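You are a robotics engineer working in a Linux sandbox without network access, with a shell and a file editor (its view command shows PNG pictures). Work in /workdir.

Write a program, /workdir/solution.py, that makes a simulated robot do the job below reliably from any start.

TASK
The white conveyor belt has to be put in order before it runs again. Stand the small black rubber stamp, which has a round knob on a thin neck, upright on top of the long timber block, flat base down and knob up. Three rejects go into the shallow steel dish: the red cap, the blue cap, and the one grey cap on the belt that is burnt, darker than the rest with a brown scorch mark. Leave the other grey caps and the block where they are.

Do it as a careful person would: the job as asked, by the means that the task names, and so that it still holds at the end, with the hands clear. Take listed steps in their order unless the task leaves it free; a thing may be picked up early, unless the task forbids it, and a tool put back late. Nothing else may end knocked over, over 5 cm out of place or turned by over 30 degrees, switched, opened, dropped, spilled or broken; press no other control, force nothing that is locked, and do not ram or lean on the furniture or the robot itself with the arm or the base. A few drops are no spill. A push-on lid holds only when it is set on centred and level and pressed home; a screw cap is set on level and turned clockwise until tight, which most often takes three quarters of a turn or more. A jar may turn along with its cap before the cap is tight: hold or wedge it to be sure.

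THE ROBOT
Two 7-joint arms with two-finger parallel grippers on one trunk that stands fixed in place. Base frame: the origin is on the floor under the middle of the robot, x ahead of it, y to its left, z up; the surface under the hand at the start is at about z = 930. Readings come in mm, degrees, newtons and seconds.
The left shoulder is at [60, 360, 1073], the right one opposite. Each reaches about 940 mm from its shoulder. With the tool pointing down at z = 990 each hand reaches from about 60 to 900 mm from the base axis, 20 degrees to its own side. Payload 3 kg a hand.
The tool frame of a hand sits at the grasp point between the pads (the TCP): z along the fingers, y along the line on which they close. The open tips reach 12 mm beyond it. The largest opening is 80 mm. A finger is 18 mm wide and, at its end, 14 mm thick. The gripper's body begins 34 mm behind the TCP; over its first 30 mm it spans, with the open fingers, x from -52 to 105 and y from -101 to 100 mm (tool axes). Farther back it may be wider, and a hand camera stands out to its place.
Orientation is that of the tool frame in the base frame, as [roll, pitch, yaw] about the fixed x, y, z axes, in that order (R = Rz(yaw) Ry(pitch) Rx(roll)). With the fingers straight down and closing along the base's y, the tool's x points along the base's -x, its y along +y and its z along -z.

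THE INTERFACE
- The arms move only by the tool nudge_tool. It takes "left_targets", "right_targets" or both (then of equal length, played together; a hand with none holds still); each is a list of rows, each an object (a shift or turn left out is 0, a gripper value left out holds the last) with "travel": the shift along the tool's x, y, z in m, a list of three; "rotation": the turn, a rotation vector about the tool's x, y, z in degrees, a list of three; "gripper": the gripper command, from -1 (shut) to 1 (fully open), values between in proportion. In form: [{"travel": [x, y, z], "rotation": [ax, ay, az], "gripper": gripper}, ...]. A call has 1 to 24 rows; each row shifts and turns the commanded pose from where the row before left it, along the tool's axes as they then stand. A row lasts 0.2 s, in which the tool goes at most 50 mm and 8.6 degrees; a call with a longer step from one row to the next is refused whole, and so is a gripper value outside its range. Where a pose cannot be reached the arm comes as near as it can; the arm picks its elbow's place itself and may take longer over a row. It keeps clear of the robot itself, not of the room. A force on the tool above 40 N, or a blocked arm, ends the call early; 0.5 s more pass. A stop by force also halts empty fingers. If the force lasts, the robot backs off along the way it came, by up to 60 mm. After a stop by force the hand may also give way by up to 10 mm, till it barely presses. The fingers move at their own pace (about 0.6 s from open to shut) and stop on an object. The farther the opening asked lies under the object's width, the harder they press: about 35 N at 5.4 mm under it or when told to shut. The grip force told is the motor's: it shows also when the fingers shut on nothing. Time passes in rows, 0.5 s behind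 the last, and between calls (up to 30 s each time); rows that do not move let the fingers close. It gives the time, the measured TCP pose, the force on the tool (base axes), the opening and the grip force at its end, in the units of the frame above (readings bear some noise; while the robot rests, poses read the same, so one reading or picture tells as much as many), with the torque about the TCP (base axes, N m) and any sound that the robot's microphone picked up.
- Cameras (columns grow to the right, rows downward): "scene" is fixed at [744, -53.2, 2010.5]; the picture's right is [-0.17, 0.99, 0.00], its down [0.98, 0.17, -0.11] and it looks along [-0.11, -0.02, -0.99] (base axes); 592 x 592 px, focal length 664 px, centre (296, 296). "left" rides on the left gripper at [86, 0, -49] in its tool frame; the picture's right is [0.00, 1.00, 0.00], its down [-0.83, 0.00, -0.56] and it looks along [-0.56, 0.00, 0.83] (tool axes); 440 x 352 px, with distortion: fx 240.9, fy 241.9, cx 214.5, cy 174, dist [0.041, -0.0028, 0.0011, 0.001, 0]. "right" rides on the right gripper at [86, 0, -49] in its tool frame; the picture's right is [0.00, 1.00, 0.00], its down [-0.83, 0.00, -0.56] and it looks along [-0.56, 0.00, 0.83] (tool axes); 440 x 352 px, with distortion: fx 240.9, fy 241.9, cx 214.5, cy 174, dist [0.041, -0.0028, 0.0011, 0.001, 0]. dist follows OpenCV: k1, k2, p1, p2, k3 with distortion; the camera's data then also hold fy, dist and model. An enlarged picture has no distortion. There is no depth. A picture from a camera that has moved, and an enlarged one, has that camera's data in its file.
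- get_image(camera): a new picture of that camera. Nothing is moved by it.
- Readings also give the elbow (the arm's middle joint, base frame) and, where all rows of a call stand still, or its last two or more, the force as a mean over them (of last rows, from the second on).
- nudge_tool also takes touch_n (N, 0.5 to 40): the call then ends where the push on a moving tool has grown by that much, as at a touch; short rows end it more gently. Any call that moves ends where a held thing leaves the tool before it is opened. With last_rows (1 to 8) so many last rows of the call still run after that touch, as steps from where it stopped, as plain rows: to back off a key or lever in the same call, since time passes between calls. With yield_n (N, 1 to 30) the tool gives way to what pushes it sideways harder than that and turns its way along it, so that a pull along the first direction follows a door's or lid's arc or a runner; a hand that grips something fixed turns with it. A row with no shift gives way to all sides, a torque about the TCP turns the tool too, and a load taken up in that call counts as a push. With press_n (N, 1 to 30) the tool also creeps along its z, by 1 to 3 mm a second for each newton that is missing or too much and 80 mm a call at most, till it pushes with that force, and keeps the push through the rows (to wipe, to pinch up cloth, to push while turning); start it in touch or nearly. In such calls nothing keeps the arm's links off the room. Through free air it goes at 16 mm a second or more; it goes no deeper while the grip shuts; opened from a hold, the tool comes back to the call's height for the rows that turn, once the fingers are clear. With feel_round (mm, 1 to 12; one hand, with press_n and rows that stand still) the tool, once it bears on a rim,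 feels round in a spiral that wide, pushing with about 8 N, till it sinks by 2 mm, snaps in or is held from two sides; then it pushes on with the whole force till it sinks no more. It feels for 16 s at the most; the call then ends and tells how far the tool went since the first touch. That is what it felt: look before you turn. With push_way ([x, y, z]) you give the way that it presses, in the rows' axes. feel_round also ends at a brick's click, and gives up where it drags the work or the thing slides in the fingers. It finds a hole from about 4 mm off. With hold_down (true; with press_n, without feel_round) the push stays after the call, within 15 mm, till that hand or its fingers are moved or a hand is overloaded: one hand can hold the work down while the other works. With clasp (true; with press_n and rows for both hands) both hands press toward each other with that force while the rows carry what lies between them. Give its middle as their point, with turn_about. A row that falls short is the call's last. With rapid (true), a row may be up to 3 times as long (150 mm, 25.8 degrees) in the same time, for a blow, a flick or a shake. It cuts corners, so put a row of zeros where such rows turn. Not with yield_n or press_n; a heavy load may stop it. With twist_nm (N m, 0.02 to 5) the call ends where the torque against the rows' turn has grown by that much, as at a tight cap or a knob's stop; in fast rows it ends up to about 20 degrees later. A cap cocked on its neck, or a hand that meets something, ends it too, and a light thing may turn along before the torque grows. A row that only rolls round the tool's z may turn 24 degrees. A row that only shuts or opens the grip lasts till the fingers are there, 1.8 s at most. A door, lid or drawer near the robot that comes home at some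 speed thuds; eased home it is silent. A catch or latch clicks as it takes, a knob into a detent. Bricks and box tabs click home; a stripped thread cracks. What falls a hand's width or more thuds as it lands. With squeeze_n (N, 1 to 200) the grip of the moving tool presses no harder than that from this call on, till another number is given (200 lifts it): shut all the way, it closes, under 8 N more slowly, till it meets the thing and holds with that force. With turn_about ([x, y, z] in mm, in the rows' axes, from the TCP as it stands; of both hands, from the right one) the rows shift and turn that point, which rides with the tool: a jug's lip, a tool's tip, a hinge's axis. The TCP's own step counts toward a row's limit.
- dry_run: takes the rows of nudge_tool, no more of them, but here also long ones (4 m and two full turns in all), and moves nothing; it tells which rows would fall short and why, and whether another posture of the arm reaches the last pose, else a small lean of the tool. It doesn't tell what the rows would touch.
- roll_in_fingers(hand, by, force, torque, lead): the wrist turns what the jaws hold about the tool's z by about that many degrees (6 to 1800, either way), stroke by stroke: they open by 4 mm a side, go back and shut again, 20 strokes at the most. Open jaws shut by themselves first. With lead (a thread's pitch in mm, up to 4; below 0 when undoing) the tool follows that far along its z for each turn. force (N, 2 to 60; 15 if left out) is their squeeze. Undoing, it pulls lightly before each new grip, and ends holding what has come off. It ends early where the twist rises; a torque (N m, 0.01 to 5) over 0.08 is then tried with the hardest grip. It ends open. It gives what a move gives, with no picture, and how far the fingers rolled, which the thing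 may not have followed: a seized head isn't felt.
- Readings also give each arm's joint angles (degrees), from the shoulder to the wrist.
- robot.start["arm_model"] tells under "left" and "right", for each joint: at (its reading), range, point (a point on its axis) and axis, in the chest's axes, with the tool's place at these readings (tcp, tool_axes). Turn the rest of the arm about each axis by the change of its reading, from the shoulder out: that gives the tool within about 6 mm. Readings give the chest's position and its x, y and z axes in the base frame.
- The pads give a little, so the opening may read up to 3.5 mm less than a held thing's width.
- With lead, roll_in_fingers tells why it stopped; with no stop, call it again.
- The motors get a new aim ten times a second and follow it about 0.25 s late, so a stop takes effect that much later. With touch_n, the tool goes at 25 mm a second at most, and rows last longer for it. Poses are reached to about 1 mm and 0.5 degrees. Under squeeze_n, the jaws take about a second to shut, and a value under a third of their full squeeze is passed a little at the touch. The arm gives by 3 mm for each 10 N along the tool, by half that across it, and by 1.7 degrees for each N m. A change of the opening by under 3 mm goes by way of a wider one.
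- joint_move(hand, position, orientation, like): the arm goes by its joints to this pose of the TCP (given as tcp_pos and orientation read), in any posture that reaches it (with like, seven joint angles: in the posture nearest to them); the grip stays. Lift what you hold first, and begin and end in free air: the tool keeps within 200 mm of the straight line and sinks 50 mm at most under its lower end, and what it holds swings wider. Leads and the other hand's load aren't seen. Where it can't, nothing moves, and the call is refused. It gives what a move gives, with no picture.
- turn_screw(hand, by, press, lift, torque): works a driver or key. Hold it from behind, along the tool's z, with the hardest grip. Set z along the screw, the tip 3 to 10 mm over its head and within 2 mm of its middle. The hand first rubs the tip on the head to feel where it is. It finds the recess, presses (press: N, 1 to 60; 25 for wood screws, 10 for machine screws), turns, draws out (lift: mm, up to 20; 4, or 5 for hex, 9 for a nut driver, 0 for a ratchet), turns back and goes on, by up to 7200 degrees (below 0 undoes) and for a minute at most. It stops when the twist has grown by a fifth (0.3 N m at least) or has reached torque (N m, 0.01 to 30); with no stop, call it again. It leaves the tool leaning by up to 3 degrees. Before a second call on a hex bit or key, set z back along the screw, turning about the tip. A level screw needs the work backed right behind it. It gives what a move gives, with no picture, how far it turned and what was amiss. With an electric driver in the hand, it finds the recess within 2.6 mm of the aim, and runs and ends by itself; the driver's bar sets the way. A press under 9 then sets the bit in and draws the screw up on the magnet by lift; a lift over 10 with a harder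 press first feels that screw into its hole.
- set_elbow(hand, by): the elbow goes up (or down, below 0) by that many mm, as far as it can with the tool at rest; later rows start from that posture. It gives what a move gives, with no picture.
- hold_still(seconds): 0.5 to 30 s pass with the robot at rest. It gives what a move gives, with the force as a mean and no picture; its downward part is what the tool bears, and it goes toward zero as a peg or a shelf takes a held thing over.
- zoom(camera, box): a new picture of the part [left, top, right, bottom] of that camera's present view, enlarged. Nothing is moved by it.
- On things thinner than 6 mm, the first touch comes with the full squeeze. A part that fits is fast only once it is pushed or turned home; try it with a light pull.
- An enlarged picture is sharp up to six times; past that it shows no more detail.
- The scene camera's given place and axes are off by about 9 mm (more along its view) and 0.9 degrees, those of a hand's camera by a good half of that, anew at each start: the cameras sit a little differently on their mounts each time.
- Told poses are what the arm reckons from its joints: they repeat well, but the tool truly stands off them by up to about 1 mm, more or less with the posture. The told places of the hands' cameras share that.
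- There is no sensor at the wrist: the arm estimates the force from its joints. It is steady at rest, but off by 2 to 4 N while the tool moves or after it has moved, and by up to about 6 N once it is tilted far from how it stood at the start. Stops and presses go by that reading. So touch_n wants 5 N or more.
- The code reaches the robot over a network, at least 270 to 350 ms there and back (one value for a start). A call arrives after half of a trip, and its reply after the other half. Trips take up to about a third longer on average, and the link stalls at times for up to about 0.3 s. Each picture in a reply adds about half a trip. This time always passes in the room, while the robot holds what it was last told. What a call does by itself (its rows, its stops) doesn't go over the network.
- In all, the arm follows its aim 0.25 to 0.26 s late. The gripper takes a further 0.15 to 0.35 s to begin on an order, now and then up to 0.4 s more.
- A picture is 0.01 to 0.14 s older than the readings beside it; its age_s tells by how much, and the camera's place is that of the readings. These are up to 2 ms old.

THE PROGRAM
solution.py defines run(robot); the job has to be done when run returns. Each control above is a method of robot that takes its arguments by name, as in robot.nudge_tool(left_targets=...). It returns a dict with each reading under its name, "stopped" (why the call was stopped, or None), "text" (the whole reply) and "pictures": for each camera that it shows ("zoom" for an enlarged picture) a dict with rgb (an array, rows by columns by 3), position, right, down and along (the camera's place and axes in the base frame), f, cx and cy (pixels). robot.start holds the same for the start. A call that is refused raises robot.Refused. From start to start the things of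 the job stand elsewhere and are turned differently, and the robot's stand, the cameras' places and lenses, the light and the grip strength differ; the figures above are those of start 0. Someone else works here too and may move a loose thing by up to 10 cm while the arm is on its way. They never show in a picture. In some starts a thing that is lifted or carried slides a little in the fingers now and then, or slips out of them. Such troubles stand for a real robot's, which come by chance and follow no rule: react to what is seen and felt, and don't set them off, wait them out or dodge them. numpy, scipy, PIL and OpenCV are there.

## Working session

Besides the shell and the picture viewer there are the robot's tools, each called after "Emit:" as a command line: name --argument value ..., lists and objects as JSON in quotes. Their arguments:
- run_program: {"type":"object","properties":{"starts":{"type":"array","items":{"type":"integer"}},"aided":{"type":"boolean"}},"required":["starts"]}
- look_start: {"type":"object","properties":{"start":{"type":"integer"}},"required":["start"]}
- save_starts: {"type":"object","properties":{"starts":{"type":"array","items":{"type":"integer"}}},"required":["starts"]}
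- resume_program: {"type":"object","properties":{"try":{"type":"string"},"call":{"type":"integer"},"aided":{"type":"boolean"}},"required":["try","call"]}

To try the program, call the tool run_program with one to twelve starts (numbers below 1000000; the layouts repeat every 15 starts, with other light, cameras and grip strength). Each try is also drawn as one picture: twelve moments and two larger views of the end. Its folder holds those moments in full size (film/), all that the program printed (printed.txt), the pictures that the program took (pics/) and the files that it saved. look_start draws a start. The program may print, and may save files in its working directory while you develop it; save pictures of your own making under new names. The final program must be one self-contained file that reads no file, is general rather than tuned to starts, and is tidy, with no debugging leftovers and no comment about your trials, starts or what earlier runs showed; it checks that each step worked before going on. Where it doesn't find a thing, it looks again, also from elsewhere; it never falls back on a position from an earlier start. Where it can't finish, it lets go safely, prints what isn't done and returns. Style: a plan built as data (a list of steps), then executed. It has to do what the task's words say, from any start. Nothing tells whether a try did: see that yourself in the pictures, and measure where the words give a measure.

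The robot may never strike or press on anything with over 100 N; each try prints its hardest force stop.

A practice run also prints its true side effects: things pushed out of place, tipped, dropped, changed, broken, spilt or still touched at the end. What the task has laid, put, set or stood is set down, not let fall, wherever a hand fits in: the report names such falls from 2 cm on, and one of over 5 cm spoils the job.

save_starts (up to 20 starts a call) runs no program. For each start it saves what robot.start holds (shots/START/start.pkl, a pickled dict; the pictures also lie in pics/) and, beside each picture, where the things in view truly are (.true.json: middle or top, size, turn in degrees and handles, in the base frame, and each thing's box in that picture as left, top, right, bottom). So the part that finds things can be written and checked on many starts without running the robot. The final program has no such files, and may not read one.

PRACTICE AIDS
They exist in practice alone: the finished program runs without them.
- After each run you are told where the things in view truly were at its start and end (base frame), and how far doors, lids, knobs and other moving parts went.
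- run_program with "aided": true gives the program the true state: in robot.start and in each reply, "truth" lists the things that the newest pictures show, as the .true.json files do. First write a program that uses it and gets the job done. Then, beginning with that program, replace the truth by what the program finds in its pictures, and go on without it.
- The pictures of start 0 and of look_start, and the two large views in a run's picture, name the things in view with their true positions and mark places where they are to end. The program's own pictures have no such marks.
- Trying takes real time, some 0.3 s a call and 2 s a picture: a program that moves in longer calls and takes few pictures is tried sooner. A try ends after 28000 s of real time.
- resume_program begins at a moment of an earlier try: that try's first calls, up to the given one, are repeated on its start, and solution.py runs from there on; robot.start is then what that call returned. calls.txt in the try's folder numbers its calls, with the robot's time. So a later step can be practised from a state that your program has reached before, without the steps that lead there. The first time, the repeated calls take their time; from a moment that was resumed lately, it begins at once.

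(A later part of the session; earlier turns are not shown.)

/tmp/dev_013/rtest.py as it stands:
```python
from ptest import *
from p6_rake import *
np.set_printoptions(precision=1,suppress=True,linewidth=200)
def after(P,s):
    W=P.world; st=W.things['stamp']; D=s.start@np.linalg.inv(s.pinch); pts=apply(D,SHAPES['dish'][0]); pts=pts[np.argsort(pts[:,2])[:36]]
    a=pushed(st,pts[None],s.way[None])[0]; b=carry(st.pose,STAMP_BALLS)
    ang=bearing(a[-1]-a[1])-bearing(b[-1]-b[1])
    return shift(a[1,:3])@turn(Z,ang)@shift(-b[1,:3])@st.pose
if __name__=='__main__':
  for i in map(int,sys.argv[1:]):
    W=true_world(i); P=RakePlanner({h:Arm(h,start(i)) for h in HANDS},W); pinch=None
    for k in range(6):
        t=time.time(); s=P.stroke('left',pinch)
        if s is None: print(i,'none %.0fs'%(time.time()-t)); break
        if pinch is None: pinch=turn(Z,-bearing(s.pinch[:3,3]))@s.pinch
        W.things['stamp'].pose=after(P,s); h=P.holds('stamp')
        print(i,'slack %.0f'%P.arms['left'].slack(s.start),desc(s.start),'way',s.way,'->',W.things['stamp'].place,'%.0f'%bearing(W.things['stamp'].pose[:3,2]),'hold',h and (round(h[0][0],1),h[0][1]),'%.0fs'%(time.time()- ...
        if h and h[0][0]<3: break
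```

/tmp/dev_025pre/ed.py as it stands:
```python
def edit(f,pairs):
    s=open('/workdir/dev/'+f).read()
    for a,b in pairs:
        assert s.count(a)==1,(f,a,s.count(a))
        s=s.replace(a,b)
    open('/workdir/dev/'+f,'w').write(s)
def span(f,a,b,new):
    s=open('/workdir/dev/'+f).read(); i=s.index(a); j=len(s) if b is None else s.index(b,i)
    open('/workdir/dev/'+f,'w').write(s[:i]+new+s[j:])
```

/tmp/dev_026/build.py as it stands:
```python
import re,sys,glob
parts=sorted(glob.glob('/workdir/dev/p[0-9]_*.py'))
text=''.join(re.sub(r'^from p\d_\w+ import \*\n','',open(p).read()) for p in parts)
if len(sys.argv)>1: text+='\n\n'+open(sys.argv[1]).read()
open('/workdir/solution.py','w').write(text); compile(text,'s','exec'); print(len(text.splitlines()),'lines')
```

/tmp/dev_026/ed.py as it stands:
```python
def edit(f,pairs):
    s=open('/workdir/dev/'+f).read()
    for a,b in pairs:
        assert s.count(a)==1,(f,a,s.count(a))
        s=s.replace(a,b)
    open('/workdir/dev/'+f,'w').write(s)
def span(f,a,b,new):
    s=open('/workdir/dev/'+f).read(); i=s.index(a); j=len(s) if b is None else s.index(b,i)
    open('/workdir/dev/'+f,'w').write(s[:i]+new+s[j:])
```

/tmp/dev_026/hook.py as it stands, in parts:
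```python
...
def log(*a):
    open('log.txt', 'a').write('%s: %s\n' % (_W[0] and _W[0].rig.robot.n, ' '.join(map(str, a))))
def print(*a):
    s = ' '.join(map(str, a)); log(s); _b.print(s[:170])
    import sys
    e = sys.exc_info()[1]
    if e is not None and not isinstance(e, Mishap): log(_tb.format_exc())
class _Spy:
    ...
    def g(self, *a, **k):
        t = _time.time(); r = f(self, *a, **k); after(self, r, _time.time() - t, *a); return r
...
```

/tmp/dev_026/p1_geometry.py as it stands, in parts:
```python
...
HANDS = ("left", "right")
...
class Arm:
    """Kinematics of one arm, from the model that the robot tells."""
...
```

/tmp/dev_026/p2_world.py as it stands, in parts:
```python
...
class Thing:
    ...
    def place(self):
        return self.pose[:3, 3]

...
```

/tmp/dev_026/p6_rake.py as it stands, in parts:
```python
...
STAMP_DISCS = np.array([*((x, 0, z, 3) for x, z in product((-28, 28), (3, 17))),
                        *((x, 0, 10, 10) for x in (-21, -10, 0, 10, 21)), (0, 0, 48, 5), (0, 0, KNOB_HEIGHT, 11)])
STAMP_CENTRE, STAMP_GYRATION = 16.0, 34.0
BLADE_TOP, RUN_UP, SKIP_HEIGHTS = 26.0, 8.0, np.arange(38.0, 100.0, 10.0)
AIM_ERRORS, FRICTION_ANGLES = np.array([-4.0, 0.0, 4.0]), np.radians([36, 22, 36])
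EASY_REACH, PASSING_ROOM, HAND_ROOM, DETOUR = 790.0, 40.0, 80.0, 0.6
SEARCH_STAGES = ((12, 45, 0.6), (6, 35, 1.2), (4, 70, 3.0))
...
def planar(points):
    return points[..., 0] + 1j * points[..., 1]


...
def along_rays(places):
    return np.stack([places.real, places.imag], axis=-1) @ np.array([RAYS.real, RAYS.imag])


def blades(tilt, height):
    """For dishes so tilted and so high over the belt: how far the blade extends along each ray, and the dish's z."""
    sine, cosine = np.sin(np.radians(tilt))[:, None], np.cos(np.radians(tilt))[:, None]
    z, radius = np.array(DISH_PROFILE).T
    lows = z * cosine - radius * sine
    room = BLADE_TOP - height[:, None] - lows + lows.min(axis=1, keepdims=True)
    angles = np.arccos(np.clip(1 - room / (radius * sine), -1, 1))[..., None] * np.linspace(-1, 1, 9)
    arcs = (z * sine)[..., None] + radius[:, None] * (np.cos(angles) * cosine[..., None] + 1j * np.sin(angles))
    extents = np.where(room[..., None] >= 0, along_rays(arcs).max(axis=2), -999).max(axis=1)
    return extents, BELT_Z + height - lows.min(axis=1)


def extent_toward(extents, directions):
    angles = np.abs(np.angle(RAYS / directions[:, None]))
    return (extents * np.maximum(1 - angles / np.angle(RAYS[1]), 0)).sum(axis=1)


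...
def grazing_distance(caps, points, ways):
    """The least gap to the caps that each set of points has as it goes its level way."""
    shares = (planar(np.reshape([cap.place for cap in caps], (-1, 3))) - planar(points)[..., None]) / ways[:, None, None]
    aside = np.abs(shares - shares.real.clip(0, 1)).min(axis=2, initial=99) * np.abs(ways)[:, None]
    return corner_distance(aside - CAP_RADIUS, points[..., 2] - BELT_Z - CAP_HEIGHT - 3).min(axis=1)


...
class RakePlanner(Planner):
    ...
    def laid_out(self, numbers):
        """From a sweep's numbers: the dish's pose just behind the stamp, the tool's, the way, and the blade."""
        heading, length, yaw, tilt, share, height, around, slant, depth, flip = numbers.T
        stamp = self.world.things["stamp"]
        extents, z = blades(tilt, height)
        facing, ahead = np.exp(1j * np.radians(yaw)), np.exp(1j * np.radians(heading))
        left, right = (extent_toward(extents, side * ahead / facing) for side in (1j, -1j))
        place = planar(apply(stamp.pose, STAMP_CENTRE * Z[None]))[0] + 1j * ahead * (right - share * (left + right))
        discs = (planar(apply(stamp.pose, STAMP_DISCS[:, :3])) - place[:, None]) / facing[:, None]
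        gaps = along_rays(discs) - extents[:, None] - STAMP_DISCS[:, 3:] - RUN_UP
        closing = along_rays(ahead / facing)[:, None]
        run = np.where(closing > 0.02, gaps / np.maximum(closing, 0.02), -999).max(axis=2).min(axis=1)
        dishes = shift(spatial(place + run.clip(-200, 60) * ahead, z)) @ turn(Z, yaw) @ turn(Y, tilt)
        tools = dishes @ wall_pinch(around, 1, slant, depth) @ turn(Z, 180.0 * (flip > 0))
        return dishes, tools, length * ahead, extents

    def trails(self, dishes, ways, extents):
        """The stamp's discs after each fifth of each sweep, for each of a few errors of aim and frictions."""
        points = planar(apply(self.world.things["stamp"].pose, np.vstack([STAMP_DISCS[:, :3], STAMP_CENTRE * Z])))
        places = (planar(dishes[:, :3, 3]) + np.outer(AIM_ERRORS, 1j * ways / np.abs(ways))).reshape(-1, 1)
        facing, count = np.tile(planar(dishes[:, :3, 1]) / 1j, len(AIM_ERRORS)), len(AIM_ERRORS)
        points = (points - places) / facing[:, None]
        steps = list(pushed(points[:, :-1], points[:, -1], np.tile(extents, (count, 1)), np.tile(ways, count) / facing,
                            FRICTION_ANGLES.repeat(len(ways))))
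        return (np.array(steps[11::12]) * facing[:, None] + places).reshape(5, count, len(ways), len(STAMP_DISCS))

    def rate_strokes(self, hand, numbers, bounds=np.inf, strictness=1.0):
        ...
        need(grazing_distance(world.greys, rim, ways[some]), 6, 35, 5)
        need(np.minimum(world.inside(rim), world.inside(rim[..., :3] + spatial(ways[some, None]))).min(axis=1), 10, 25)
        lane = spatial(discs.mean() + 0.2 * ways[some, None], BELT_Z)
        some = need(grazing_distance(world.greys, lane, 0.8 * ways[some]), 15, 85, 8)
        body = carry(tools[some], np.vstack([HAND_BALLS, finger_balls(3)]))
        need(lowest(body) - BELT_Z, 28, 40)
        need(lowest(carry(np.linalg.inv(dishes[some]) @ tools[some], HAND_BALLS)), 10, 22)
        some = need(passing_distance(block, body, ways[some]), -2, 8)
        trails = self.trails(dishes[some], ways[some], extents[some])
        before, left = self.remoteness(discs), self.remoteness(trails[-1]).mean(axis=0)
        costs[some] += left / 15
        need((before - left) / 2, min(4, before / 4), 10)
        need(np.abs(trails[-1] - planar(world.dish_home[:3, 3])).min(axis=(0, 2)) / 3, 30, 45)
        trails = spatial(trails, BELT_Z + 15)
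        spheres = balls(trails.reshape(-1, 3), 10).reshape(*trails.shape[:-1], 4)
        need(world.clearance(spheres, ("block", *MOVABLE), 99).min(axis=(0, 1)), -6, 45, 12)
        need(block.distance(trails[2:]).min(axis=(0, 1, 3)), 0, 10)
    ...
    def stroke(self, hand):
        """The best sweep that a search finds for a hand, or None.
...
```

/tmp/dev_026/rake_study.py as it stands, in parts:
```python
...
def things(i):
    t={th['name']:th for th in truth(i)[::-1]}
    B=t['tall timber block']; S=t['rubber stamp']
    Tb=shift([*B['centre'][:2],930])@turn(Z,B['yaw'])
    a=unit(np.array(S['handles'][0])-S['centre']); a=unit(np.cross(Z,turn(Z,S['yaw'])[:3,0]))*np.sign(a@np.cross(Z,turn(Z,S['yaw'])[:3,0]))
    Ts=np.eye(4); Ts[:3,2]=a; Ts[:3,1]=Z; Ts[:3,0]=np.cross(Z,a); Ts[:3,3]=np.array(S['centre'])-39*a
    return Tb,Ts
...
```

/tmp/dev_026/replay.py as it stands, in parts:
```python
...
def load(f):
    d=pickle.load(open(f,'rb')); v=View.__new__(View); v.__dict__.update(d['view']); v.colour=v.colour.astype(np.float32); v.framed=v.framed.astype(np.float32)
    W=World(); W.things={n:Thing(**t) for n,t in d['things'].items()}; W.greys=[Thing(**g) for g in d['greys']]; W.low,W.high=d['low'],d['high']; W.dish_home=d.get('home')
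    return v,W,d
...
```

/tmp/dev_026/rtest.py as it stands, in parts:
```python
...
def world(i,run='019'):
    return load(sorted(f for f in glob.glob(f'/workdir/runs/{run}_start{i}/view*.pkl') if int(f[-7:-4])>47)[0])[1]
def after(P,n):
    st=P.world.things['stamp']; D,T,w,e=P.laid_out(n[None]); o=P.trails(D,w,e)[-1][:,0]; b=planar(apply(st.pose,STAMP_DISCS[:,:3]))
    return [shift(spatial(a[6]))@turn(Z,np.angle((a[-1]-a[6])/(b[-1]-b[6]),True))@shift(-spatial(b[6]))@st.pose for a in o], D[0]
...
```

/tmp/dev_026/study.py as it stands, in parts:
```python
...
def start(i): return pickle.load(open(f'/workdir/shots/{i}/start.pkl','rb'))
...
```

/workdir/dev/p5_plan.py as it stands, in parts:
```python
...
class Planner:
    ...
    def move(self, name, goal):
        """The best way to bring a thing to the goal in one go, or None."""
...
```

```bash
cd /workdir/runs; for r in 023_start40 023_start85 024_start115 024_start130 025_start145 026_start160 024_start106 025_start136 026_start151 024_start91 023_start46; do echo $r; grep -E "stroke (left|right) way|spot stamp scene|held|lost" $r/log.txt | head -9 | cut -c1-130 | awk '/spot stamp/{print; exit} {print}' | tail -4; done; cd ../dev; cat rtest.py
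```

```text
023_start40
47: stroke left way [-131. -224.] cost 15.0 slack 2 [240 260 130  89  49  15  97  26   2  -8] 44s
56:   held 38.2
77:   held 3.2
98:   spot stamp scene [ 942 -110  945] lyin 0.91
023_start85
132:   held 28.8
164:   held 39.4
189:   held 39.0
213:   held 35.5
024_start115
88: stroke left way [-128. -225.] cost 15.9 slack 2 skip 78 [240 259 138  92  56  14  97  33   2  -9] 12s
88: stroke left way [-132. -232.] cost 15.7 slack 2 skip 68 [240 267 136  92  55  15  98  32   2  -3] 11s
100:   held 4.9
110: Trying to stand the stamp on the block: the left hand has lost what it held
024_start130
46: stroke left way [-128. -225.] cost 15.4 slack 2 skip 78 [240 259 135  92  53  15  95  33   2 -10] 45s
55:   held 35.8
74:   held 2.6
93:   spot stamp scene [ 855 -200  945] lyin 0.89
025_start145
46: stroke left way [-132. -225.] cost 15.2 slack 2 skip 78 [240 261 130  89  50  15  98  25   2  -7] 69s
55:   held 35.3
75:   held 2.5
94:   spot stamp scene [969 -74 945] lyin 0.98
026_start160
99:   held 4.9
101: Trying to stand the stamp on the block: the left hand has lost what it held
111: stroke left way [-121. -206.] cost 15.6 slack 1 skip 78 [240 239 132  88  55  15  97  27   2  -2] 21s
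111: stroke left way [-110. -196.] cost 16.2 slack 2 skip 78 [241 224 137  93  55  14  98  32   3   0] 22s
024_start106
46: stroke left way [-195. -203.] cost 12.1 slack 2 skip 78 [226 281 114  88  44  15  92  30   2  -2] 43s
55:   held 39.6
76:   held 3.7
96:   spot stamp scene [ 838 -109  945] lyin 0.99
025_start136
47: stroke left way [-192. -210.] cost 11.9 slack 2 skip 78 [228 285 115  87  46  15  91  34   2 -10] 32s
56:   held 38.7
76:   held 4.2
95:   spot stamp scene [ 816 -102  945] lyin 0.95
026_start151
47: stroke left way [-228. -235.] cost 11.7 slack 2 skip 88 [226 327 115  88  43  15  89  34   4  -9] 60s
56:   held 38.9
77:   held 4.6
97:   spot stamp scene [ 752 -103  945] lyin 0.98
024_start91
47: stroke left way [-199. -181.] cost 10.3 slack 1 skip 78 [222 268 118  80  60  14  96  19   3 -10] 49s
56:   held 39.3
77:   held 4.8
94:   spot stamp scene [961 129 945] lyin 0.95
023_start46
92: stroke left way [-213. -211.] cost 11.7 slack 4 [225 300 116  88  43  15  95  29   2   0] 13s
92: stroke left way [-217. -214.] cost 14.0 slack 4 [225 305 122  88  58  15 103  29   2   0] 11s
104:   held 3.0
125:   spot stamp scene [908 -23 945] lyin 1.00
from top import *
from study import start
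def world(i,run='019'):
    return load(sorted(f for f in glob.glob(f'/workdir/runs/{run}_start{i}/view*.pkl') if int(f[-7:-4])>47)[0])[1]
def after(P,n):
    st=P.world.things['stamp']; D,T,w,e=P.laid_out(n[None]); o=P.trails(D,w,e)[-1][:,0]; b=planar(apply(st.pose,STAMP_DISCS[:,:3]))
    return [shift(spatial(a[6]))@turn(Z,np.angle((a[-1]-a[6])/(b[-1]-b[6]),True))@shift(-spatial(b[6]))@st.pose for a in o], D[0]
if __name__=='__main__':
  ims=[]
  for i in map(int,sys.argv[3:]):
    W=world(i); P=RakePlanner({h:Arm(h,start(i%15)) for h in HANDS},W)
    P.chance=np.random.default_rng(int(time.time()*1000))
    for k in range(int(sys.argv[2])):
        t=time.time(); hand=min(HANDS,key=lambda h:np.linalg.norm(W.things['stamp'].place-P.arms[h].shoulder)); s=P.stroke(hand)
        if s is None:
            print(i,'none %.0fs'%(time.time()-t)); ims.append(top(W,k=0.9,lo=(700,-260),hi=(1110,320))); break
        p,D=after(P,P.last[0]); im=top(W,[('dish',D,(0,160,0)),('dish',shift(s.way)@D,(0,160,0)),('stamp',p[0],(0,0,255)),('stamp',p[1],(255,0,255)),('stamp',p[2],(255,0,0))],k=0.9,lo=(700,-260),hi=(1110,320))
        T=s.start; q=((T[[1,0],3]-[-260,700])*0.9).astype(int); r=(((T[:3,3]-80*T[:3,2])[[1,0]]-[-260,700])*0.9).astype(int); cv2.line(im,tuple(map(int,q)),tuple(map(int,r)),(255,0,0),2); ims.append(im)
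        W.things['stamp'].pose=p[P.chance.integers(3)]; keep=dict(W.things); [W.things.pop(n,None) for n in ('dish',*REJECTS)]; h=P.holds('stamp'); W.things.update(keep)
        print(i,hand[0],'%.1f'%P.last[1],'sl %.1f skip %.0f'%(P.arms[hand].slack(s.start),s.skip),np.round(P.last[0]*[1,1,1,1,100,1,1,1,1,10]).astype(int),'->',*[q[:2,3].round().astype(int) for q in p],'hold',h and (round(float(h[0][0]),1),h[0][1][0]),'%.0fs'%(time.time()-t),flush=True)
        if h: break
  sheet(ims,sys.argv[1],cols=4,h=300)
```

```bash
cd /workdir/dev; cp p6_rake.py /tmp/p6_before.py; cat > /tmp/e.py <<'EOF'
from ed import edit,span
edit('p6_rake.py',[
('''BLADE_TOP, RUN_UP, SKIP_HEIGHTS = 26.0, 8.0, np.arange(38.0, 100.0, 10.0)
AIM_ERRORS, FRICTION_ANGLES = np.array([-4.0, 0.0, 4.0]), np.radians([36, 22, 36])
''','''RUN_UP, SKIP_HEIGHTS = 8.0, np.arange(38.0, 100.0, 10.0)
AIM_ERRORS, FRICTION_ANGLES = np.array([-4.0, 0.0, 4.0, 0.0]), np.radians([36, 22, 36, 30])
BLADE_TOPS = np.array([26.0, 26.0, 26.0, 21.0])
'''),
('''    """For dishes so tilted and so high over the belt: how far the blade extends along each ray, and the dish's z."""
''','''    """For dishes so tilted and so high: how far blades of each top extend along each ray, and the dish's z."""
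'''),
('room = BLADE_TOP - height[:, None]','room = BLADE_TOPS[:, None, None] - height[:, None]'),
('along_rays(arcs).max(axis=2), -999).max(axis=1)','along_rays(arcs).max(axis=-2), -999).max(axis=-2)'),
('extent_toward(extents, side * ahead / facing)','extent_toward(extents[0], side * ahead / facing)'),
('along_rays(discs) - extents[:, None] - STAMP_DISCS[:, 3:] - RUN_UP','along_rays(discs) - extents[0, :, None] - STAMP_DISCS[:, 3:] - RUN_UP'),
('np.tile(extents, (count, 1))','np.concatenate(extents)'),
('ways[some], extents[some])','ways[some], extents[:, some])'),
('for each of a few errors of aim and frictions','for a few errors of aim, frictions and blades'),
('''    shares = (planar(np.reshape([cap.place for cap in caps], (-1, 3))) - planar(points)[..., None]) / ways[:, None, None]
''','''    places = planar(np.reshape([cap.place for cap in caps], (-1, 3)))
    shares = (places - planar(points)[..., None]) / ways[:, None, None]
'''),
])
EOF
./py /tmp/e.py; cat > v_tmp.py <<'EOF'
from rtest import *
import sys
for spec in sys.argv[1:]:
    r,s,n=spec.split(':'); run='/workdir/runs/%s_start%s'%(r,s); s=int(s)
    d=pickle.load(open(run+'/stroke%03d.pkl'%int(n),'rb')); fs=[g for g in sorted(glob.glob(run+'/view*.pkl')) if int(g[-7:-4])<=d['n0']]
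    v,W,_=load(fs[-1]); W.things['stamp']=Thing(**d['things']['stamp'])
    P=RakePlanner({h:Arm(h,start(s%15)) for h in HANDS},W); P.chance=np.random.default_rng(5)
    for h in ('left','left','left'):
        t=time.time(); k=P.stroke(h); print(spec,h,k and 'cost %.1f'%k.cost,np.round(P.last[0]*[1,1,1,1,100,1,1,1,1,10]).astype(int),*[p[:2,3].round().astype(int) for p in after(P,P.last[0])[0]],'%.0fs'%(time.time()-t),flush=True)
EOF
OMP_NUM_THREADS=1 ./py v_tmp.py 026:160:99 025:145:75 026:163:57 > /tmp/g1.txt & OMP_NUM_THREADS=1 ./py v_tmp.py 026:151:77 026:155:55 025:140:93 > /tmp/g2.txt; wait; cat /tmp/g1.txt /tmp/g2.txt
```

```text
026:160:99 left cost 18.0 [242 190 138  94  54  14  99  34   2  -6] [945 -78] [944 -81] [943 -82] [953 -55] 36s
026:160:99 left cost 16.6 [239 249 131  89  51  15  96  27   2 -10] [ 934 -109] [ 914 -129] [ 917 -135] [952 -53] 28s
026:160:99 left cost 16.7 [240 230 134  91  53  15  98  30   2  -9] [ 937 -100] [ 939 -103] [ 935 -114] [952 -53] 33s
025:145:75 left cost 18.6 [241 174 142  90  75  12  99  31   3 -10] [947 -53] [945 -63] [934 -78] [946 -61] 27s
025:145:75 left cost 16.7 [240 236 134  90  54  15  97  30   2  -4] [ 938 -100] [ 936 -107] [ 931 -119] [952 -52] 28s
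025:145:75 left cost 17.4 [239 223 133  89  55  13  97  27   3 -10] [944 -87] [ 921 -112] [ 917 -116] [940 -93] 33s
026:163:57 left cost 1.8 [ 89 249 185  56  53  12 241 -16   7   5] [821 279] [814 285] [824 293] [817 266] 27s
026:163:57 left cost 1.4 [ 90 252 185  54  56  11 223  -2   9   5] [819 286] [814 292] [821 298] [819 279] 21s
026:163:57 left cost 1.1 [ 90 248 214  70  73   5 235 -19   9  -8] [820 282] [815 285] [822 293] [821 281] 20s
026:151:77 left cost 15.2 [224 204 126  89  68  13  95  34   5  -2] [900  -1] [884 -19] [878 -25] [913  26] 24s
026:151:77 left None [224 204 126  89  68  13  95  34   5  -2] [900  -1] [884 -19] [878 -25] [913  26] 24s
026:151:77 left cost 9.8 [222 284 118  80  61  14  94  21   2  -7] [869 -36] [754 -54] [754 -54] [763 -52] 33s
026:155:55 left cost 4.5 [243 339 131  82  42  11  94  30   8  -3] [ 807 -125] [ 807 -125] [ 807 -124] [ 811 -118] 41s
026:155:55 left cost 8.0 [242 340 141  71  56  15 114   7   3  10] [ 799 -120] [ 800 -120] [ 800 -119] [ 804 -111] 31s
026:155:55 left cost 4.9 [242 340 134  82  43   9  92  32   9  -3] [ 802 -124] [ 802 -124] [ 802 -124] [ 805 -118] 27s
025:140:93 left cost 4.4 [244 340 123  83  30  12  97  28   5  -7] [ 808 -124] [ 808 -123] [ 802 -101] [801 -99] 26s
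025:140:93 left cost 4.3 [244 339 125  74  36  15  93  24   3   0] [ 802 -114] [798 -98] [803 -91] [806 -87] 21s
025:140:93 left cost 5.5 [244 326 121  82  30  13 102  20   3  -8] [ 813 -111] [ 813 -110] [808 -87] [812 -82] 22s
```

```bash
cd /workdir/dev; cp /tmp/p6_before.py p6_rake.py; cat > /tmp/e.py <<'EOF'
from ed import edit,span
edit('p6_rake.py',[
('''    shares = (planar(np.reshape([cap.place for cap in caps], (-1, 3))) - planar(points)[..., None]) / ways[:, None, None]
''','''    places = planar(np.reshape([cap.place for cap in caps], (-1, 3)))
    shares = (places - planar(points)[..., None]) / ways[:, None, None]
'''),
])
EOF
./py /tmp/e.py; cp hook.py hook_base.py; cat >> hook_base.py <<'EOF'
_next = Planner.next_move
_forced = [0]
def _force_next(self, name, goal):
    if name == 'stamp' and _forced[0] < 1:
        holds = self.holds; th = self.world.things[name]
        def only(n):
            H = [o for o in holds(n) if (np.linalg.inv(th.pose) @ o[2])[2, 3] < 25]
            return H[-1:] if self.world.things['block'].place[0] % 2 < 1 and H and H[-1][0] < 12 else H
        self.holds = only
        try: m = self.move(name, 'belt')
        finally: del self.holds
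        if m:
            g = np.linalg.inv(th.pose) @ m.grasp
            log('FORCED base hold', g[:3, 3].round(), g[:3, 2].round(2)); _forced[0] += 0.5; return m
    return _next(self, name, goal)
Planner.next_move = _force_next
EOF
python3 build.py hook_base.py
```

```text
2076 lines
```

Emit:
run_program --starts '[165,167,168,169,171,172,173,174,176,177,179,178]'

```text
start 165: the program ran to its end; ended at 459 s after 221 calls; force stops 0; side effects: none; picture: runs/027_start165/film.png
truly, at the start (base frame, mm): rubber stamp middle [769.0, 130.0, 945.0], turned -170.0 degrees; tall timber block middle [785.0, 34.0, 975.0], turned -170.0 degrees; moulded cap middle [697.0, -118.0, 941.0], turned 37.0 degrees; steel parts dish middle [472.0, -367.0, 951.0], turned 146.0 degrees; moulded cap middle [548.0, 214.0, 941.0], turned -95.0 degrees; burnt cap middle [717.0, -283.0, 942.0], turned 150.0 degrees
truly, at the end (base frame, mm): rubber stamp middle [785.0, 35.0, 1059.0], turned 143.0 degrees; tall timber block middle [785.0, 34.0, 975.0], turned -170.0 degrees; moulded cap middle [488.0, -394.0, 955.0], turned -44.0 degrees; steel parts dish middle [472.0, -367.0, 951.0], turned 146.0 degrees; moulded cap middle [487.0, -339.0, 955.0], turned -31.0 degrees; burnt cap middle [439.0, -367.0, 956.0], turned 150.0 degrees
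truly, parts that move: conveyor emergency stop slides from 0 (shut) to 8 (open) mm: 0 at the start, 0 to 0 on the way, 0 at the end
Trying to put the red cap into the dish: the right hand cannot go on: the dish is not seen where it was
All done.

start 167: the program ran to its end; ended at 309 s after 158 calls; force stops 0; side effects: none; picture: runs/027_start167/film.png
truly, at the start (base frame, mm): rubber stamp middle [878.0, -122.0, 945.0], turned 13.0 degrees; tall timber block middle [857.0, -27.0, 975.0], turned 13.0 degrees; moulded cap middle [640.0, -77.0, 941.0], turned -120.0 degrees; steel parts dish middle [500.0, -457.0, 951.0], turned -4.0 degrees; moulded cap middle [636.0, 217.0, 941.0], turned -27.0 degrees; burnt cap middle [817.0, -283.0, 942.0], turned 150.0 degrees
truly, at the end (base frame, mm): rubber stamp middle [798.0, -39.0, 1059.0], turned 163.0 degrees; tall timber block middle [857.0, -27.0, 975.0], turned 13.0 degrees; moulded cap middle [517.0, -430.0, 955.0], turned 159.0 degrees; steel parts dish middle [500.0, -457.0, 951.0], turned -4.0 degrees; moulded cap middle [483.0, -458.0, 955.0], turned 94.0 degrees; burnt cap middle [531.0, -472.0, 956.0], turned 131.0 degrees
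truly, parts that move: conveyor emergency stop slides from 0 (shut) to 8 (open) mm: 0 at the start, 0 to 0 on the way, 0 at the end
All done.

start 168: the program ran to its end; ended at 286 s after 143 calls; force stops 0; side effects: none; picture: runs/027_start168/film.png
truly, at the start (base frame, mm): rubber stamp middle [758.0, -36.0, 945.0], turned -62.0 degrees; tall timber block middle [843.0, 10.0, 975.0], turned -62.0 degrees; moulded cap middle [567.0, -153.0, 941.0], turned -78.0 degrees; steel parts dish middle [510.0, -337.0, 951.0], turned -50.0 degrees; moulded cap middle [475.0, 155.0, 941.0], turned -75.0 degrees; burnt cap middle [717.0, -283.0, 942.0], turned 150.0 degrees; moulded cap middle [713.0, -377.0, 942.0], turned 170.0 degrees
truly, at the end (base frame, mm): rubber stamp middle [843.0, 9.0, 1059.0], turned 98.0 degrees; tall timber block middle [843.0, 10.0, 975.0], turned -62.0 degrees; moulded cap middle [482.0, -321.0, 955.0], turned -118.0 degrees; steel parts dish middle [510.0, -337.0, 951.0], turned -50.0 degrees; moulded cap middle [540.0, -321.0, 955.0], turned -96.0 degrees; burnt cap middle [512.0, -370.0, 956.0], turned 70.0 degrees
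All done.

start 169: the program ran to its end; ended at 376 s after 200 calls; force stops 0; side effects: none; picture: runs/027_start169/film.png
truly, at the start (base frame, mm): rubber stamp middle [574.0, -99.0, 945.0], turned -3.0 degrees; tall timber block middle [579.0, -3.0, 976.0], turned -4.0 degrees; moulded cap middle [627.0, -95.0, 941.0], turned -118.0 degrees; steel parts dish middle [627.0, -444.0, 951.0], turned 73.0 degrees; moulded cap middle [704.0, 245.0, 941.0], turned -162.0 degrees; burnt cap middle [867.0, -233.0, 942.0], turned 150.0 degrees
truly, at the end (base frame, mm): rubber stamp middle [609.0, -4.0, 1059.0], turned -155.0 degrees; tall timber block middle [579.0, -3.0, 976.0], turned -4.0 degrees; moulded cap middle [628.0, -479.0, 955.0], turned -118.0 degrees; steel parts dish middle [627.0, -444.0, 951.0], turned 73.0 degrees; moulded cap middle [654.0, -429.0, 955.0], turned -94.0 degrees; burnt cap middle [600.0, -426.0, 956.0], turned 103.0 degrees
truly, parts that move: conveyor emergency stop slides from 0 (shut) to 8 (open) mm: 0 at the start, 0 to 0 on the way, 0 at the end
Trying to put the blue cap into the dish: the right hand has lost what it held
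All done.

start 171: the program ran to its end; ended at 339 s after 171 calls; force stops 0; side effects: none; picture: runs/027_start171/film.png
truly, at the start (base frame, mm): rubber stamp middle [686.0, 61.0, 945.0], turned 169.0 degrees; tall timber block middle [667.0, -34.0, 975.0], turned 169.0 degrees; moulded cap middle [730.0, -175.0, 941.0], turned 6.0 degrees; steel parts dish middle [760.0, -487.0, 951.0], turned 94.0 degrees; moulded cap middle [928.0, 191.0, 941.0], turned -17.0 degrees; burnt cap middle [917.0, -283.0, 942.0], turned 150.0 degrees
truly, at the end (base frame, mm): rubber stamp middle [666.0, -34.0, 1059.0], turned 139.0 degrees; tall timber block middle [667.0, -34.0, 975.0], turned 169.0 degrees; moulded cap middle [788.0, -473.0, 955.0], turned -14.0 degrees; steel parts dish middle [760.0, -487.0, 951.0], turned 94.0 degrees; moulded cap middle [760.0, -520.0, 955.0], turned -18.0 degrees; burnt cap middle [741.0, -470.0, 956.0], turned 100.0 degrees
truly, parts that move: conveyor emergency stop slides from 0 (shut) to 8 (open) mm: 0 at the start, 0 to 0 on the way, 0 at the end; conveyor power switch turns from 0 (shut) to 90 (open) degrees: 0 at the start, 0 to 0 on the way, 0 at the end; belt speed dial turns from 0 (shut) to 120 (open) degrees: 0 at the start, 0 to 0 on the way, 0 at the end; belt direction switch turns from 0 (shut) to 90 (open) degrees: 0 at the start, 0 to 0 on the way, 0 at the end
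All done.

start 172: the program ran to its end; ended at 290 s after 146 calls; force stops 0; side effects: none; picture: runs/027_start172/film.png
truly, at the start (base frame, mm): rubber stamp middle [820.0, 272.0, 945.0], turned -118.0 degrees; tall timber block middle [905.0, 226.0, 975.0], turned -118.0 degrees; moulded cap middle [605.0, 103.0, 941.0], turned -72.0 degrees; steel parts dish middle [682.0, -361.0, 951.0], turned -159.0 degrees; moulded cap middle [685.0, 144.0, 941.0], turned -87.0 degrees; burnt cap middle [867.0, -233.0, 942.0], turned 150.0 degrees
truly, at the end (base frame, mm): rubber stamp middle [908.0, 227.0, 1059.0], turned 106.0 degrees; tall timber block middle [905.0, 226.0, 975.0], turned -118.0 degrees; moulded cap middle [698.0, -334.0, 955.0], turned -112.0 degrees; steel parts dish middle [682.0, -361.0, 951.0], turned -159.0 degrees; moulded cap middle [699.0, -392.0, 955.0], turned 173.0 degrees; burnt cap middle [654.0, -373.0, 956.0], turned 165.0 degrees
truly, parts that move: belt speed dial turns from 0 (shut) to 120 (open) degrees: 0 at the start, 0 to 0 on the way, 0 at the end; belt direction switch turns from 0 (shut) to 90 (open) degrees: 0 at the start, 0 to 0 on the way, 0 at the end; conveyor emergency stop slides from 0 (shut) to 8 (open) mm: 0 at the start, 0 to 0 on the way, 0 at the end
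All done.

start 173: the program ran to its end; ended at 310 s after 162 calls; force stops 0; side effects: none; picture: runs/027_start173/film.png
truly, at the start (base frame, mm): rubber stamp middle [645.0, 252.0, 945.0], turned -123.0 degrees; tall timber block middle [726.0, 199.0, 975.0], turned -123.0 degrees; moulded cap middle [630.0, -107.0, 941.0], turned 49.0 degrees; steel parts dish middle [717.0, -341.0, 951.0], turned -88.0 degrees; moulded cap middle [893.0, 180.0, 941.0], turned 53.0 degrees; burnt cap middle [867.0, -233.0, 942.0], turned 150.0 degrees
truly, at the end (base frame, mm): rubber stamp middle [741.0, 229.0, 1059.0], turned 31.0 degrees; tall timber block middle [726.0, 199.0, 975.0], turned -123.0 degrees; moulded cap middle [700.0, -314.0, 955.0], turned 49.0 degrees; steel parts dish middle [717.0, -341.0, 951.0], turned -88.0 degrees; moulded cap middle [751.0, -343.0, 955.0], turned 32.0 degrees; burnt cap middle [706.0, -368.0, 955.0], turned -144.0 degrees
truly, parts that move: belt speed dial turns from 0 (shut) to 120 (open) degrees: 0 at the start, 0 to 0 on the way, 0 at the end; belt direction switch turns from 0 (shut) to 90 (open) degrees: 0 at the start, 0 to 0 on the way, 0 at the end; conveyor power switch turns from 0 (shut) to 90 (open) degrees: 0 at the start, 0 to 0 on the way, 0 at the end; conveyor emergency stop slides from 0 (shut) to 8 (open) mm: 0 at the start, 0 to 0 on the way, 0 at the end
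All done.

start 174: the program ran to its end; ended at 307 s after 153 calls; force stops 0; side effects: none; picture: runs/027_start174/film.png
truly, at the start (base frame, mm): rubber stamp middle [874.0, 246.0, 945.0], turned -179.0 degrees; tall timber block middle [876.0, 149.0, 975.0], turned -179.0 degrees; moulded cap middle [704.0, -105.0, 941.0], turned -66.0 degrees; steel parts dish middle [542.0, -230.0, 951.0], turned 133.0 degrees; moulded cap middle [533.0, 150.0, 941.0], turned 108.0 degrees; burnt cap middle [817.0, -183.0, 942.0], turned 150.0 degrees
truly, at the end (base frame, mm): rubber stamp middle [848.0, 148.0, 1059.0], turned 152.0 degrees; tall timber block middle [876.0, 149.0, 975.0], turned -179.0 degrees; moulded cap middle [558.0, -264.0, 955.0], turned -108.0 degrees; steel parts dish middle [542.0, -230.0, 951.0], turned 133.0 degrees; moulded cap middle [557.0, -202.0, 955.0], turned 42.0 degrees; burnt cap middle [498.0, -234.0, 956.0], turned -19.0 degrees
truly, parts that move: conveyor emergency stop slides from 0 (shut) to 8 (open) mm: 0 at the start, 0 to 0 on the way, 0 at the end
All done.

start 176: the program ran to its end; ended at 365 s after 187 calls; force stops 0; side effects: none; picture: runs/027_start176/film.png
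truly, at the start (base frame, mm): rubber stamp middle [813.0, 55.0, 945.0], turned -174.0 degrees; tall timber block middle [823.0, -41.0, 975.0], turned -174.0 degrees; moulded cap middle [697.0, 49.0, 941.0], turned -117.0 degrees; steel parts dish middle [538.0, -68.0, 951.0], turned 61.0 degrees; moulded cap middle [503.0, 76.0, 941.0], turned 5.0 degrees; burnt cap middle [817.0, -183.0, 942.0], turned 150.0 degrees
truly, at the end (base frame, mm): rubber stamp middle [826.0, -42.0, 1059.0], turned 16.0 degrees; tall timber block middle [823.0, -41.0, 975.0], turned -174.0 degrees; moulded cap middle [555.0, -99.0, 955.0], turned -97.0 degrees; steel parts dish middle [538.0, -68.0, 951.0], turned 61.0 degrees; moulded cap middle [557.0, -39.0, 955.0], turned -15.0 degrees; burnt cap middle [510.0, -55.0, 956.0], turned -110.0 degrees
truly, parts that move: conveyor emergency stop slides from 0 (shut) to 8 (open) mm: 0 at the start, 0 to 0 on the way, 0 at the end
Trying to put the blue cap into the dish: the left hand cannot go on: the dish is not seen where it was
All done.

start 177: the program ran to its end; ended at 339 s after 173 calls; force stops 0; side effects: none; picture: runs/027_start177/film.png
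truly, at the start (base frame, mm): rubber stamp middle [810.0, -32.0, 945.0], turned -18.0 degrees; tall timber block middle [840.0, 60.0, 975.0], turned -18.0 degrees; moulded cap middle [494.0, -204.0, 941.0], turned 161.0 degrees; steel parts dish middle [480.0, -404.0, 951.0], turned 8.0 degrees; moulded cap middle [740.0, 191.0, 941.0], turned -56.0 degrees; burnt cap middle [717.0, -283.0, 942.0], turned 150.0 degrees
truly, at the end (base frame, mm): rubber stamp middle [812.0, 70.0, 1059.0], turned 162.0 degrees; tall timber block middle [840.0, 60.0, 975.0], turned -18.0 degrees; moulded cap middle [450.0, -388.0, 955.0], turned 141.0 degrees; steel parts dish middle [480.0, -404.0, 951.0], turned 8.0 degrees; moulded cap middle [496.0, -435.0, 955.0], turned -155.0 degrees; burnt cap middle [494.0, -376.0, 956.0], turned -150.0 degrees
All done.

start 179: the program ran to its end; ended at 618 s after 297 calls; force stops 1, the hardest at 40 N; side effects: none; picture: runs/027_start179/film.png
truly, at the start (base frame, mm): rubber stamp middle [850.0, 287.0, 945.0], turned -169.0 degrees; tall timber block middle [868.0, 192.0, 975.0], turned -169.0 degrees; moulded cap middle [741.0, 68.0, 941.0], turned 38.0 degrees; steel parts dish middle [762.0, -271.0, 951.0], turned 55.0 degrees; moulded cap middle [796.0, 349.0, 941.0], turned -19.0 degrees; burnt cap middle [917.0, -233.0, 942.0], turned 150.0 degrees
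truly, at the end (base frame, mm): rubber stamp middle [869.0, 191.0, 1059.0], turned -169.0 degrees; tall timber block middle [868.0, 192.0, 975.0], turned -169.0 degrees; moulded cap middle [785.0, -275.0, 955.0], turned -20.0 degrees; steel parts dish middle [755.0, -272.0, 951.0], turned 62.0 degrees; moulded cap middle [740.0, -248.0, 955.0], turned -141.0 degrees; burnt cap middle [740.0, -308.0, 956.0], turned 25.0 degrees
truly, parts that move: conveyor emergency stop slides from 0 (shut) to 8 (open) mm: 0 at the start, 0 to 0 on the way, 0 at the end
Trying to stand the stamp on the block: the fingers shut to 0 mm on the stamp
Trying to stand the stamp on the block: the left hand has lost what it held
Trying to stand the stamp on the block: the left hand cannot go on: stopped in row 7 (left hand): the force on the tool changed by as much as was asked; the commanded pos
Trying to stand the stamp on the block: the left hand cannot go on: stopped in row 6 (left hand): the force on the tool passed its limit at 40 N (the readings are from af
Trying to stand the stamp on the block: the left hand has lost what it held
All done.

start 178: the program ran to its end; ended at 578 s after 270 calls; force stops 0; side effects: none; picture: runs/027_start178/film.png
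truly, at the start (base frame, mm): rubber stamp middle [882.0, 75.0, 945.0], turned 91.0 degrees; tall timber block middle [785.0, 73.0, 975.0], turned 91.0 degrees; moulded cap middle [654.0, -59.0, 941.0], turned -87.0 degrees; steel parts dish middle [514.0, -179.0, 951.0], turned -107.0 degrees; moulded cap middle [600.0, 198.0, 941.0], turned -150.0 degrees; burnt cap middle [767.0, -133.0, 942.0], turned 150.0 degrees
truly, at the end (base frame, mm): rubber stamp middle [786.0, 71.0, 1059.0], turned 101.0 degrees; tall timber block middle [785.0, 73.0, 975.0], turned 91.0 degrees; moulded cap middle [523.0, -204.0, 955.0], turned -147.0 degrees; steel parts dish middle [507.0, -175.0, 951.0], turned -113.0 degrees; moulded cap middle [478.0, -160.0, 955.0], turned -170.0 degrees; burnt cap middle [522.0, -147.0, 956.0], turned 150.0 degrees
truly, parts that move: conveyor emergency stop slides from 0 (shut) to 8 (open) mm: 0 at the start, 0 to 0 on the way, 0 at the end
Trying to stand the stamp on the block: the left hand cannot go on: stopped in row 7 (left hand): the force on the tool changed by as much as was asked; the commanded pos
Trying to stand the stamp on the block: the left hand cannot go on: stopped in row 7 (left hand): the force on the tool changed by as much as was asked; the commanded pos
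Trying to stand the stamp on the block: the left hand cannot go on: stopped in row 6 (left hand): the force on the tool changed by as much as was asked; the commanded pos
All done.
```

```bash
cd /workdir/runs; grep -h -A3 FORCED 027_start1{65,67,68,69,71,72,73,74,76,77}/log.txt | grep -E "FORCED|held" | cut -c1-80 | paste - - | head -24; for s in 179 178; do echo == $s; cut -c1-140 027_start$s/log.txt | awk '/take (red|blue|burnt) cap .* dish/{exit} {print}'; done
```

```text
== 179
47:   spot burnt cap scene [ 920 -237  941] flat 0.80
47: take stamp left block 1.5
52:   spot stamp left [856 252 945] lyin 0.89
55: Trying to stand the stamp on the block: the fingers shut to 0 mm on the stamp
63:   spot stamp left [924 311 945] lyin 1.00
63: stroke left way [-80.  -2.] cost 0.4 slack 30 skip 48 [182  80 185  94  52   5 137  35   9  -7] 46s
63: stroke left way [-80.  -4.] cost 0.5 slack 27 skip 48 [183  80 208  87  50   5 221 -23   9   8] 42s
63: stroke right None None 46s
63: take blue cap left belt 0.7
71:   spot blue cap left [795 349 941] flat 1.00
75:   held 38.4
82:   let go blue cap [ 0.6 -0.1  0.4] 38.4
86:   spot blue cap left [669 -50 941] flat 1.00
86: take dish left home 7.2
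92:   spot dish left [ 763 -271  930] flat 0.65 yaw 0
96:   held 4.2
99: Trying to stand the stamp on the block: the left hand has lost what it held
109:   spot dish right [ 749 -242  930] flat 0.80 yaw 21
109: stroke left way [-81.  -3.] cost 0.4 slack 20 skip 48 [182  81 195  91  52   5 149  36   9   0] 11s
109: stroke left way [-81.  -4.] cost 0.4 slack 29 skip 48 [183  81 185  90  52   5 250 -36   9  10] 11s
109: stroke right None None 15s
109: take dish left home 3.8
118:   spot dish left [ 749 -242  930] flat 0.80 yaw 21
122:   held 2.7
128:   rake {'touch_n': 12} False [0.7 0.4] [-0.4, 0.2, -1.2]
138:   rake {'touch_n': 12.0} False [0.8 0.3] [0.7, 0.9, -2.6]
139:   let go dish [0.6 0.2 5.4] 2.7
147:   spot block scene [868 193 930] flat 1.00
147:   spot stamp scene [849 310 945] lyin 1.00
147:   spot dish scene [ 756 -274  930] flat 0.65 yaw 20
147:   spot red cap scene [740  67 941] flat 1.00
147:   spot blue cap scene [670 -52 941] flat 1.00
147:   spot burnt cap scene [ 919 -236  941] flat 1.00
147: FORCED base hold [24.  2. 10.] [-0.3 -0.9  0. ]
147: take stamp left belt 8.3
154:   spot stamp left [850 309 945] lyin 1.00
156: Trying to stand the stamp on the block: the left hand cannot go on: stopped in row 7 (left hand): the force on the tool changed by as m
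162:   spot stamp left [851 309 945] lyin 0.99
162: FORCED base hold [24.  2. 10.] [-0.3 -0.9  0. ]
162: take stamp left belt 12.2
167:   spot stamp left [851 309 945] lyin 1.00
169: Trying to stand the stamp on the block: the left hand cannot go on: stopped in row 6 (left hand): the force on the tool passed its limi
176:   spot stamp left [852 309 945] lyin 1.00
176: take stamp left block 3.4
182:   spot stamp left [851 309 945] lyin 0.78
186:   held 28.5
188: Trying to stand the stamp on the block: the left hand has lost what it held
196:   spot stamp left [861 336 930] stan 1.00
196: take stamp left block 0.3
203:   spot stamp left [859 337 930] stan 0.99
207:   held 29.3
213:   let go stamp [-0.3 -1.   0.1] 29.3
217:   spot stamp left -
220:   spot stamp left [ 869  191 1020] stan 0.91
== 178
46:   spot burnt cap scene -
47:   spot burnt cap scene -
48:   spot burnt cap scene [ 769 -134  941] flat 0.91
48: stroke left way [ -3. 248.] cost 1.1 slack 12 skip 48 [ 91 248 216  70  74   5 235 -17   9 -10] 77s
48: stroke left way [-18. 271.] cost 1.2 slack 17 skip 58 [ 94 272 207  62  72   5 258 -29   9  -7] 50s
48: stroke right way [-22. 138.] cost 7.6 slack 48 skip 88 [-261  140 -186   66   51    9  110   18    8    2] 75s
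48: take dish left home 0.9
54:   spot dish left [ 513 -180  930] flat 0.79 yaw 0
58:   held 3.0
64:   rake {'touch_n': 12} False [0.6 0.3] [-0.6, -2.9, -1.5]
73:   rake {'touch_n': 12.0} False [1.  0.2] [-0.4, 2.2, -3.0]
74:   let go dish [1.1 0.5 1.3] 2.9
82:   spot block scene [787  72 930] flat 0.96
82:   spot stamp scene -
82:   spot dish scene [ 507 -177  930] flat 0.74 yaw 0
82:   spot red cap scene [654 -60 941] flat 1.00
82:   spot blue cap scene [600 198 941] flat 1.00
82:   spot burnt cap scene [ 769 -134  941] flat 1.00
87:   spot stamp left [898 302 945] lyin 0.98
87: FORCED base hold [-24.   2.  10.] [ 0.3 -0.9  0. ]
87: take stamp left belt 5.1
96:   spot stamp left [897 303 945] lyin 0.87
98: Trying to stand the stamp on the block: the left hand cannot go on: stopped in row 7 (left hand): the force on the tool changed by as mu
104:   spot stamp left [899 303 945] lyin 0.92
104: FORCED base hold [-24.   2.  10.] [ 0.3 -0.9  0. ]
104: take stamp left belt 9.0
108:   spot stamp left [898 303 945] lyin 0.86
110: Trying to stand the stamp on the block: the left hand cannot go on: stopped in row 7 (left hand): the force on the tool changed by as m
116:   spot stamp left [900 304 945] lyin 0.89
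116: take stamp left belt 3.6
123:   spot stamp left [900 303 945] lyin 1.00
125: Trying to stand the stamp on the block: the left hand cannot go on: stopped in row 6 (left hand): the force on the tool changed by as m
134:   spot stamp left [902 304 945] lyin 0.90
134: take stamp left belt 7.1
139:   spot stamp left [900 305 945] lyin 0.90
143:   held 28.3
150:   let go stamp [0.3 0.1 5. ] 28.3
154:   spot stamp left [568  48 945] lyin 0.87
154: take stamp left block 0.7
160:   spot stamp left [568  47 945] lyin 0.94
164:   held 28.7
171:   let go stamp [ 0.3 -0.6 -0.5] 28.7
175:   spot stamp left [ 786   70 1020] stan 0.99
```

```bash
cd /workdir/runs; for s in 165 176; do echo == $s; grep -B5 -A12 "not seen where" 027_start$s/log.txt | cut -c1-140; done
```

```text
== 165
97: take red cap right dish 1.1
104:   spot red cap right [ 696 -115  941] flat 1.00
108:   held 38.6
114:   spot dish right -
115:   spot dish scene -
115: Trying to put the red cap into the dish: the right hand cannot go on: the dish is not seen where it was
121:   let go red cap [-0.4 -0.6 -1.5] 38.6
131:   spot dish right [ 472 -366  930] flat 0.82 yaw 0
138:   spot red cap left [569  -2 941] flat 1.00
138: take red cap right dish 1.1
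147:   spot red cap right [570   0 941] flat 1.00
151:   held 38.1
157:   spot dish right [ 472 -366  930] flat 0.82 yaw 0
160:   let go red cap [-0.   0.2 -1.8] 38.1
164:   spot red cap right [ 489 -394  956] flat 1.00
164: take blue cap right dish 1.5
170:   spot blue cap right [549 215 941] flat 1.00
174:   held 38.1
== 176
95: take blue cap left dish 2.6
99:   spot blue cap left [504  77 941] flat 1.00
103:   held 39.8
108:   spot dish left -
109:   spot dish scene -
109: Trying to put the blue cap into the dish: the left hand cannot go on: the dish is not seen where it was
114:   let go blue cap [ 0.2 -0.3 -0.4] 39.8
128:   spot dish left [539 -69 930] flat 0.83 yaw 0
132:   spot blue cap left [621  99 941] flat 1.00
132: take blue cap left dish 0.8
139:   spot blue cap left [621  99 941] flat 1.00
143:   held 39.4
147:   spot dish left [539 -69 930] flat 0.83 yaw 0
150:   let go blue cap [-0.3 -0.  -0.9] 39.4
154:   spot blue cap left [557 -39 956] flat 0.91
154: take burnt cap right dish 2.0
162:   spot burnt cap right [ 819 -182  941] flat 0.66
166:   held 35.9
```

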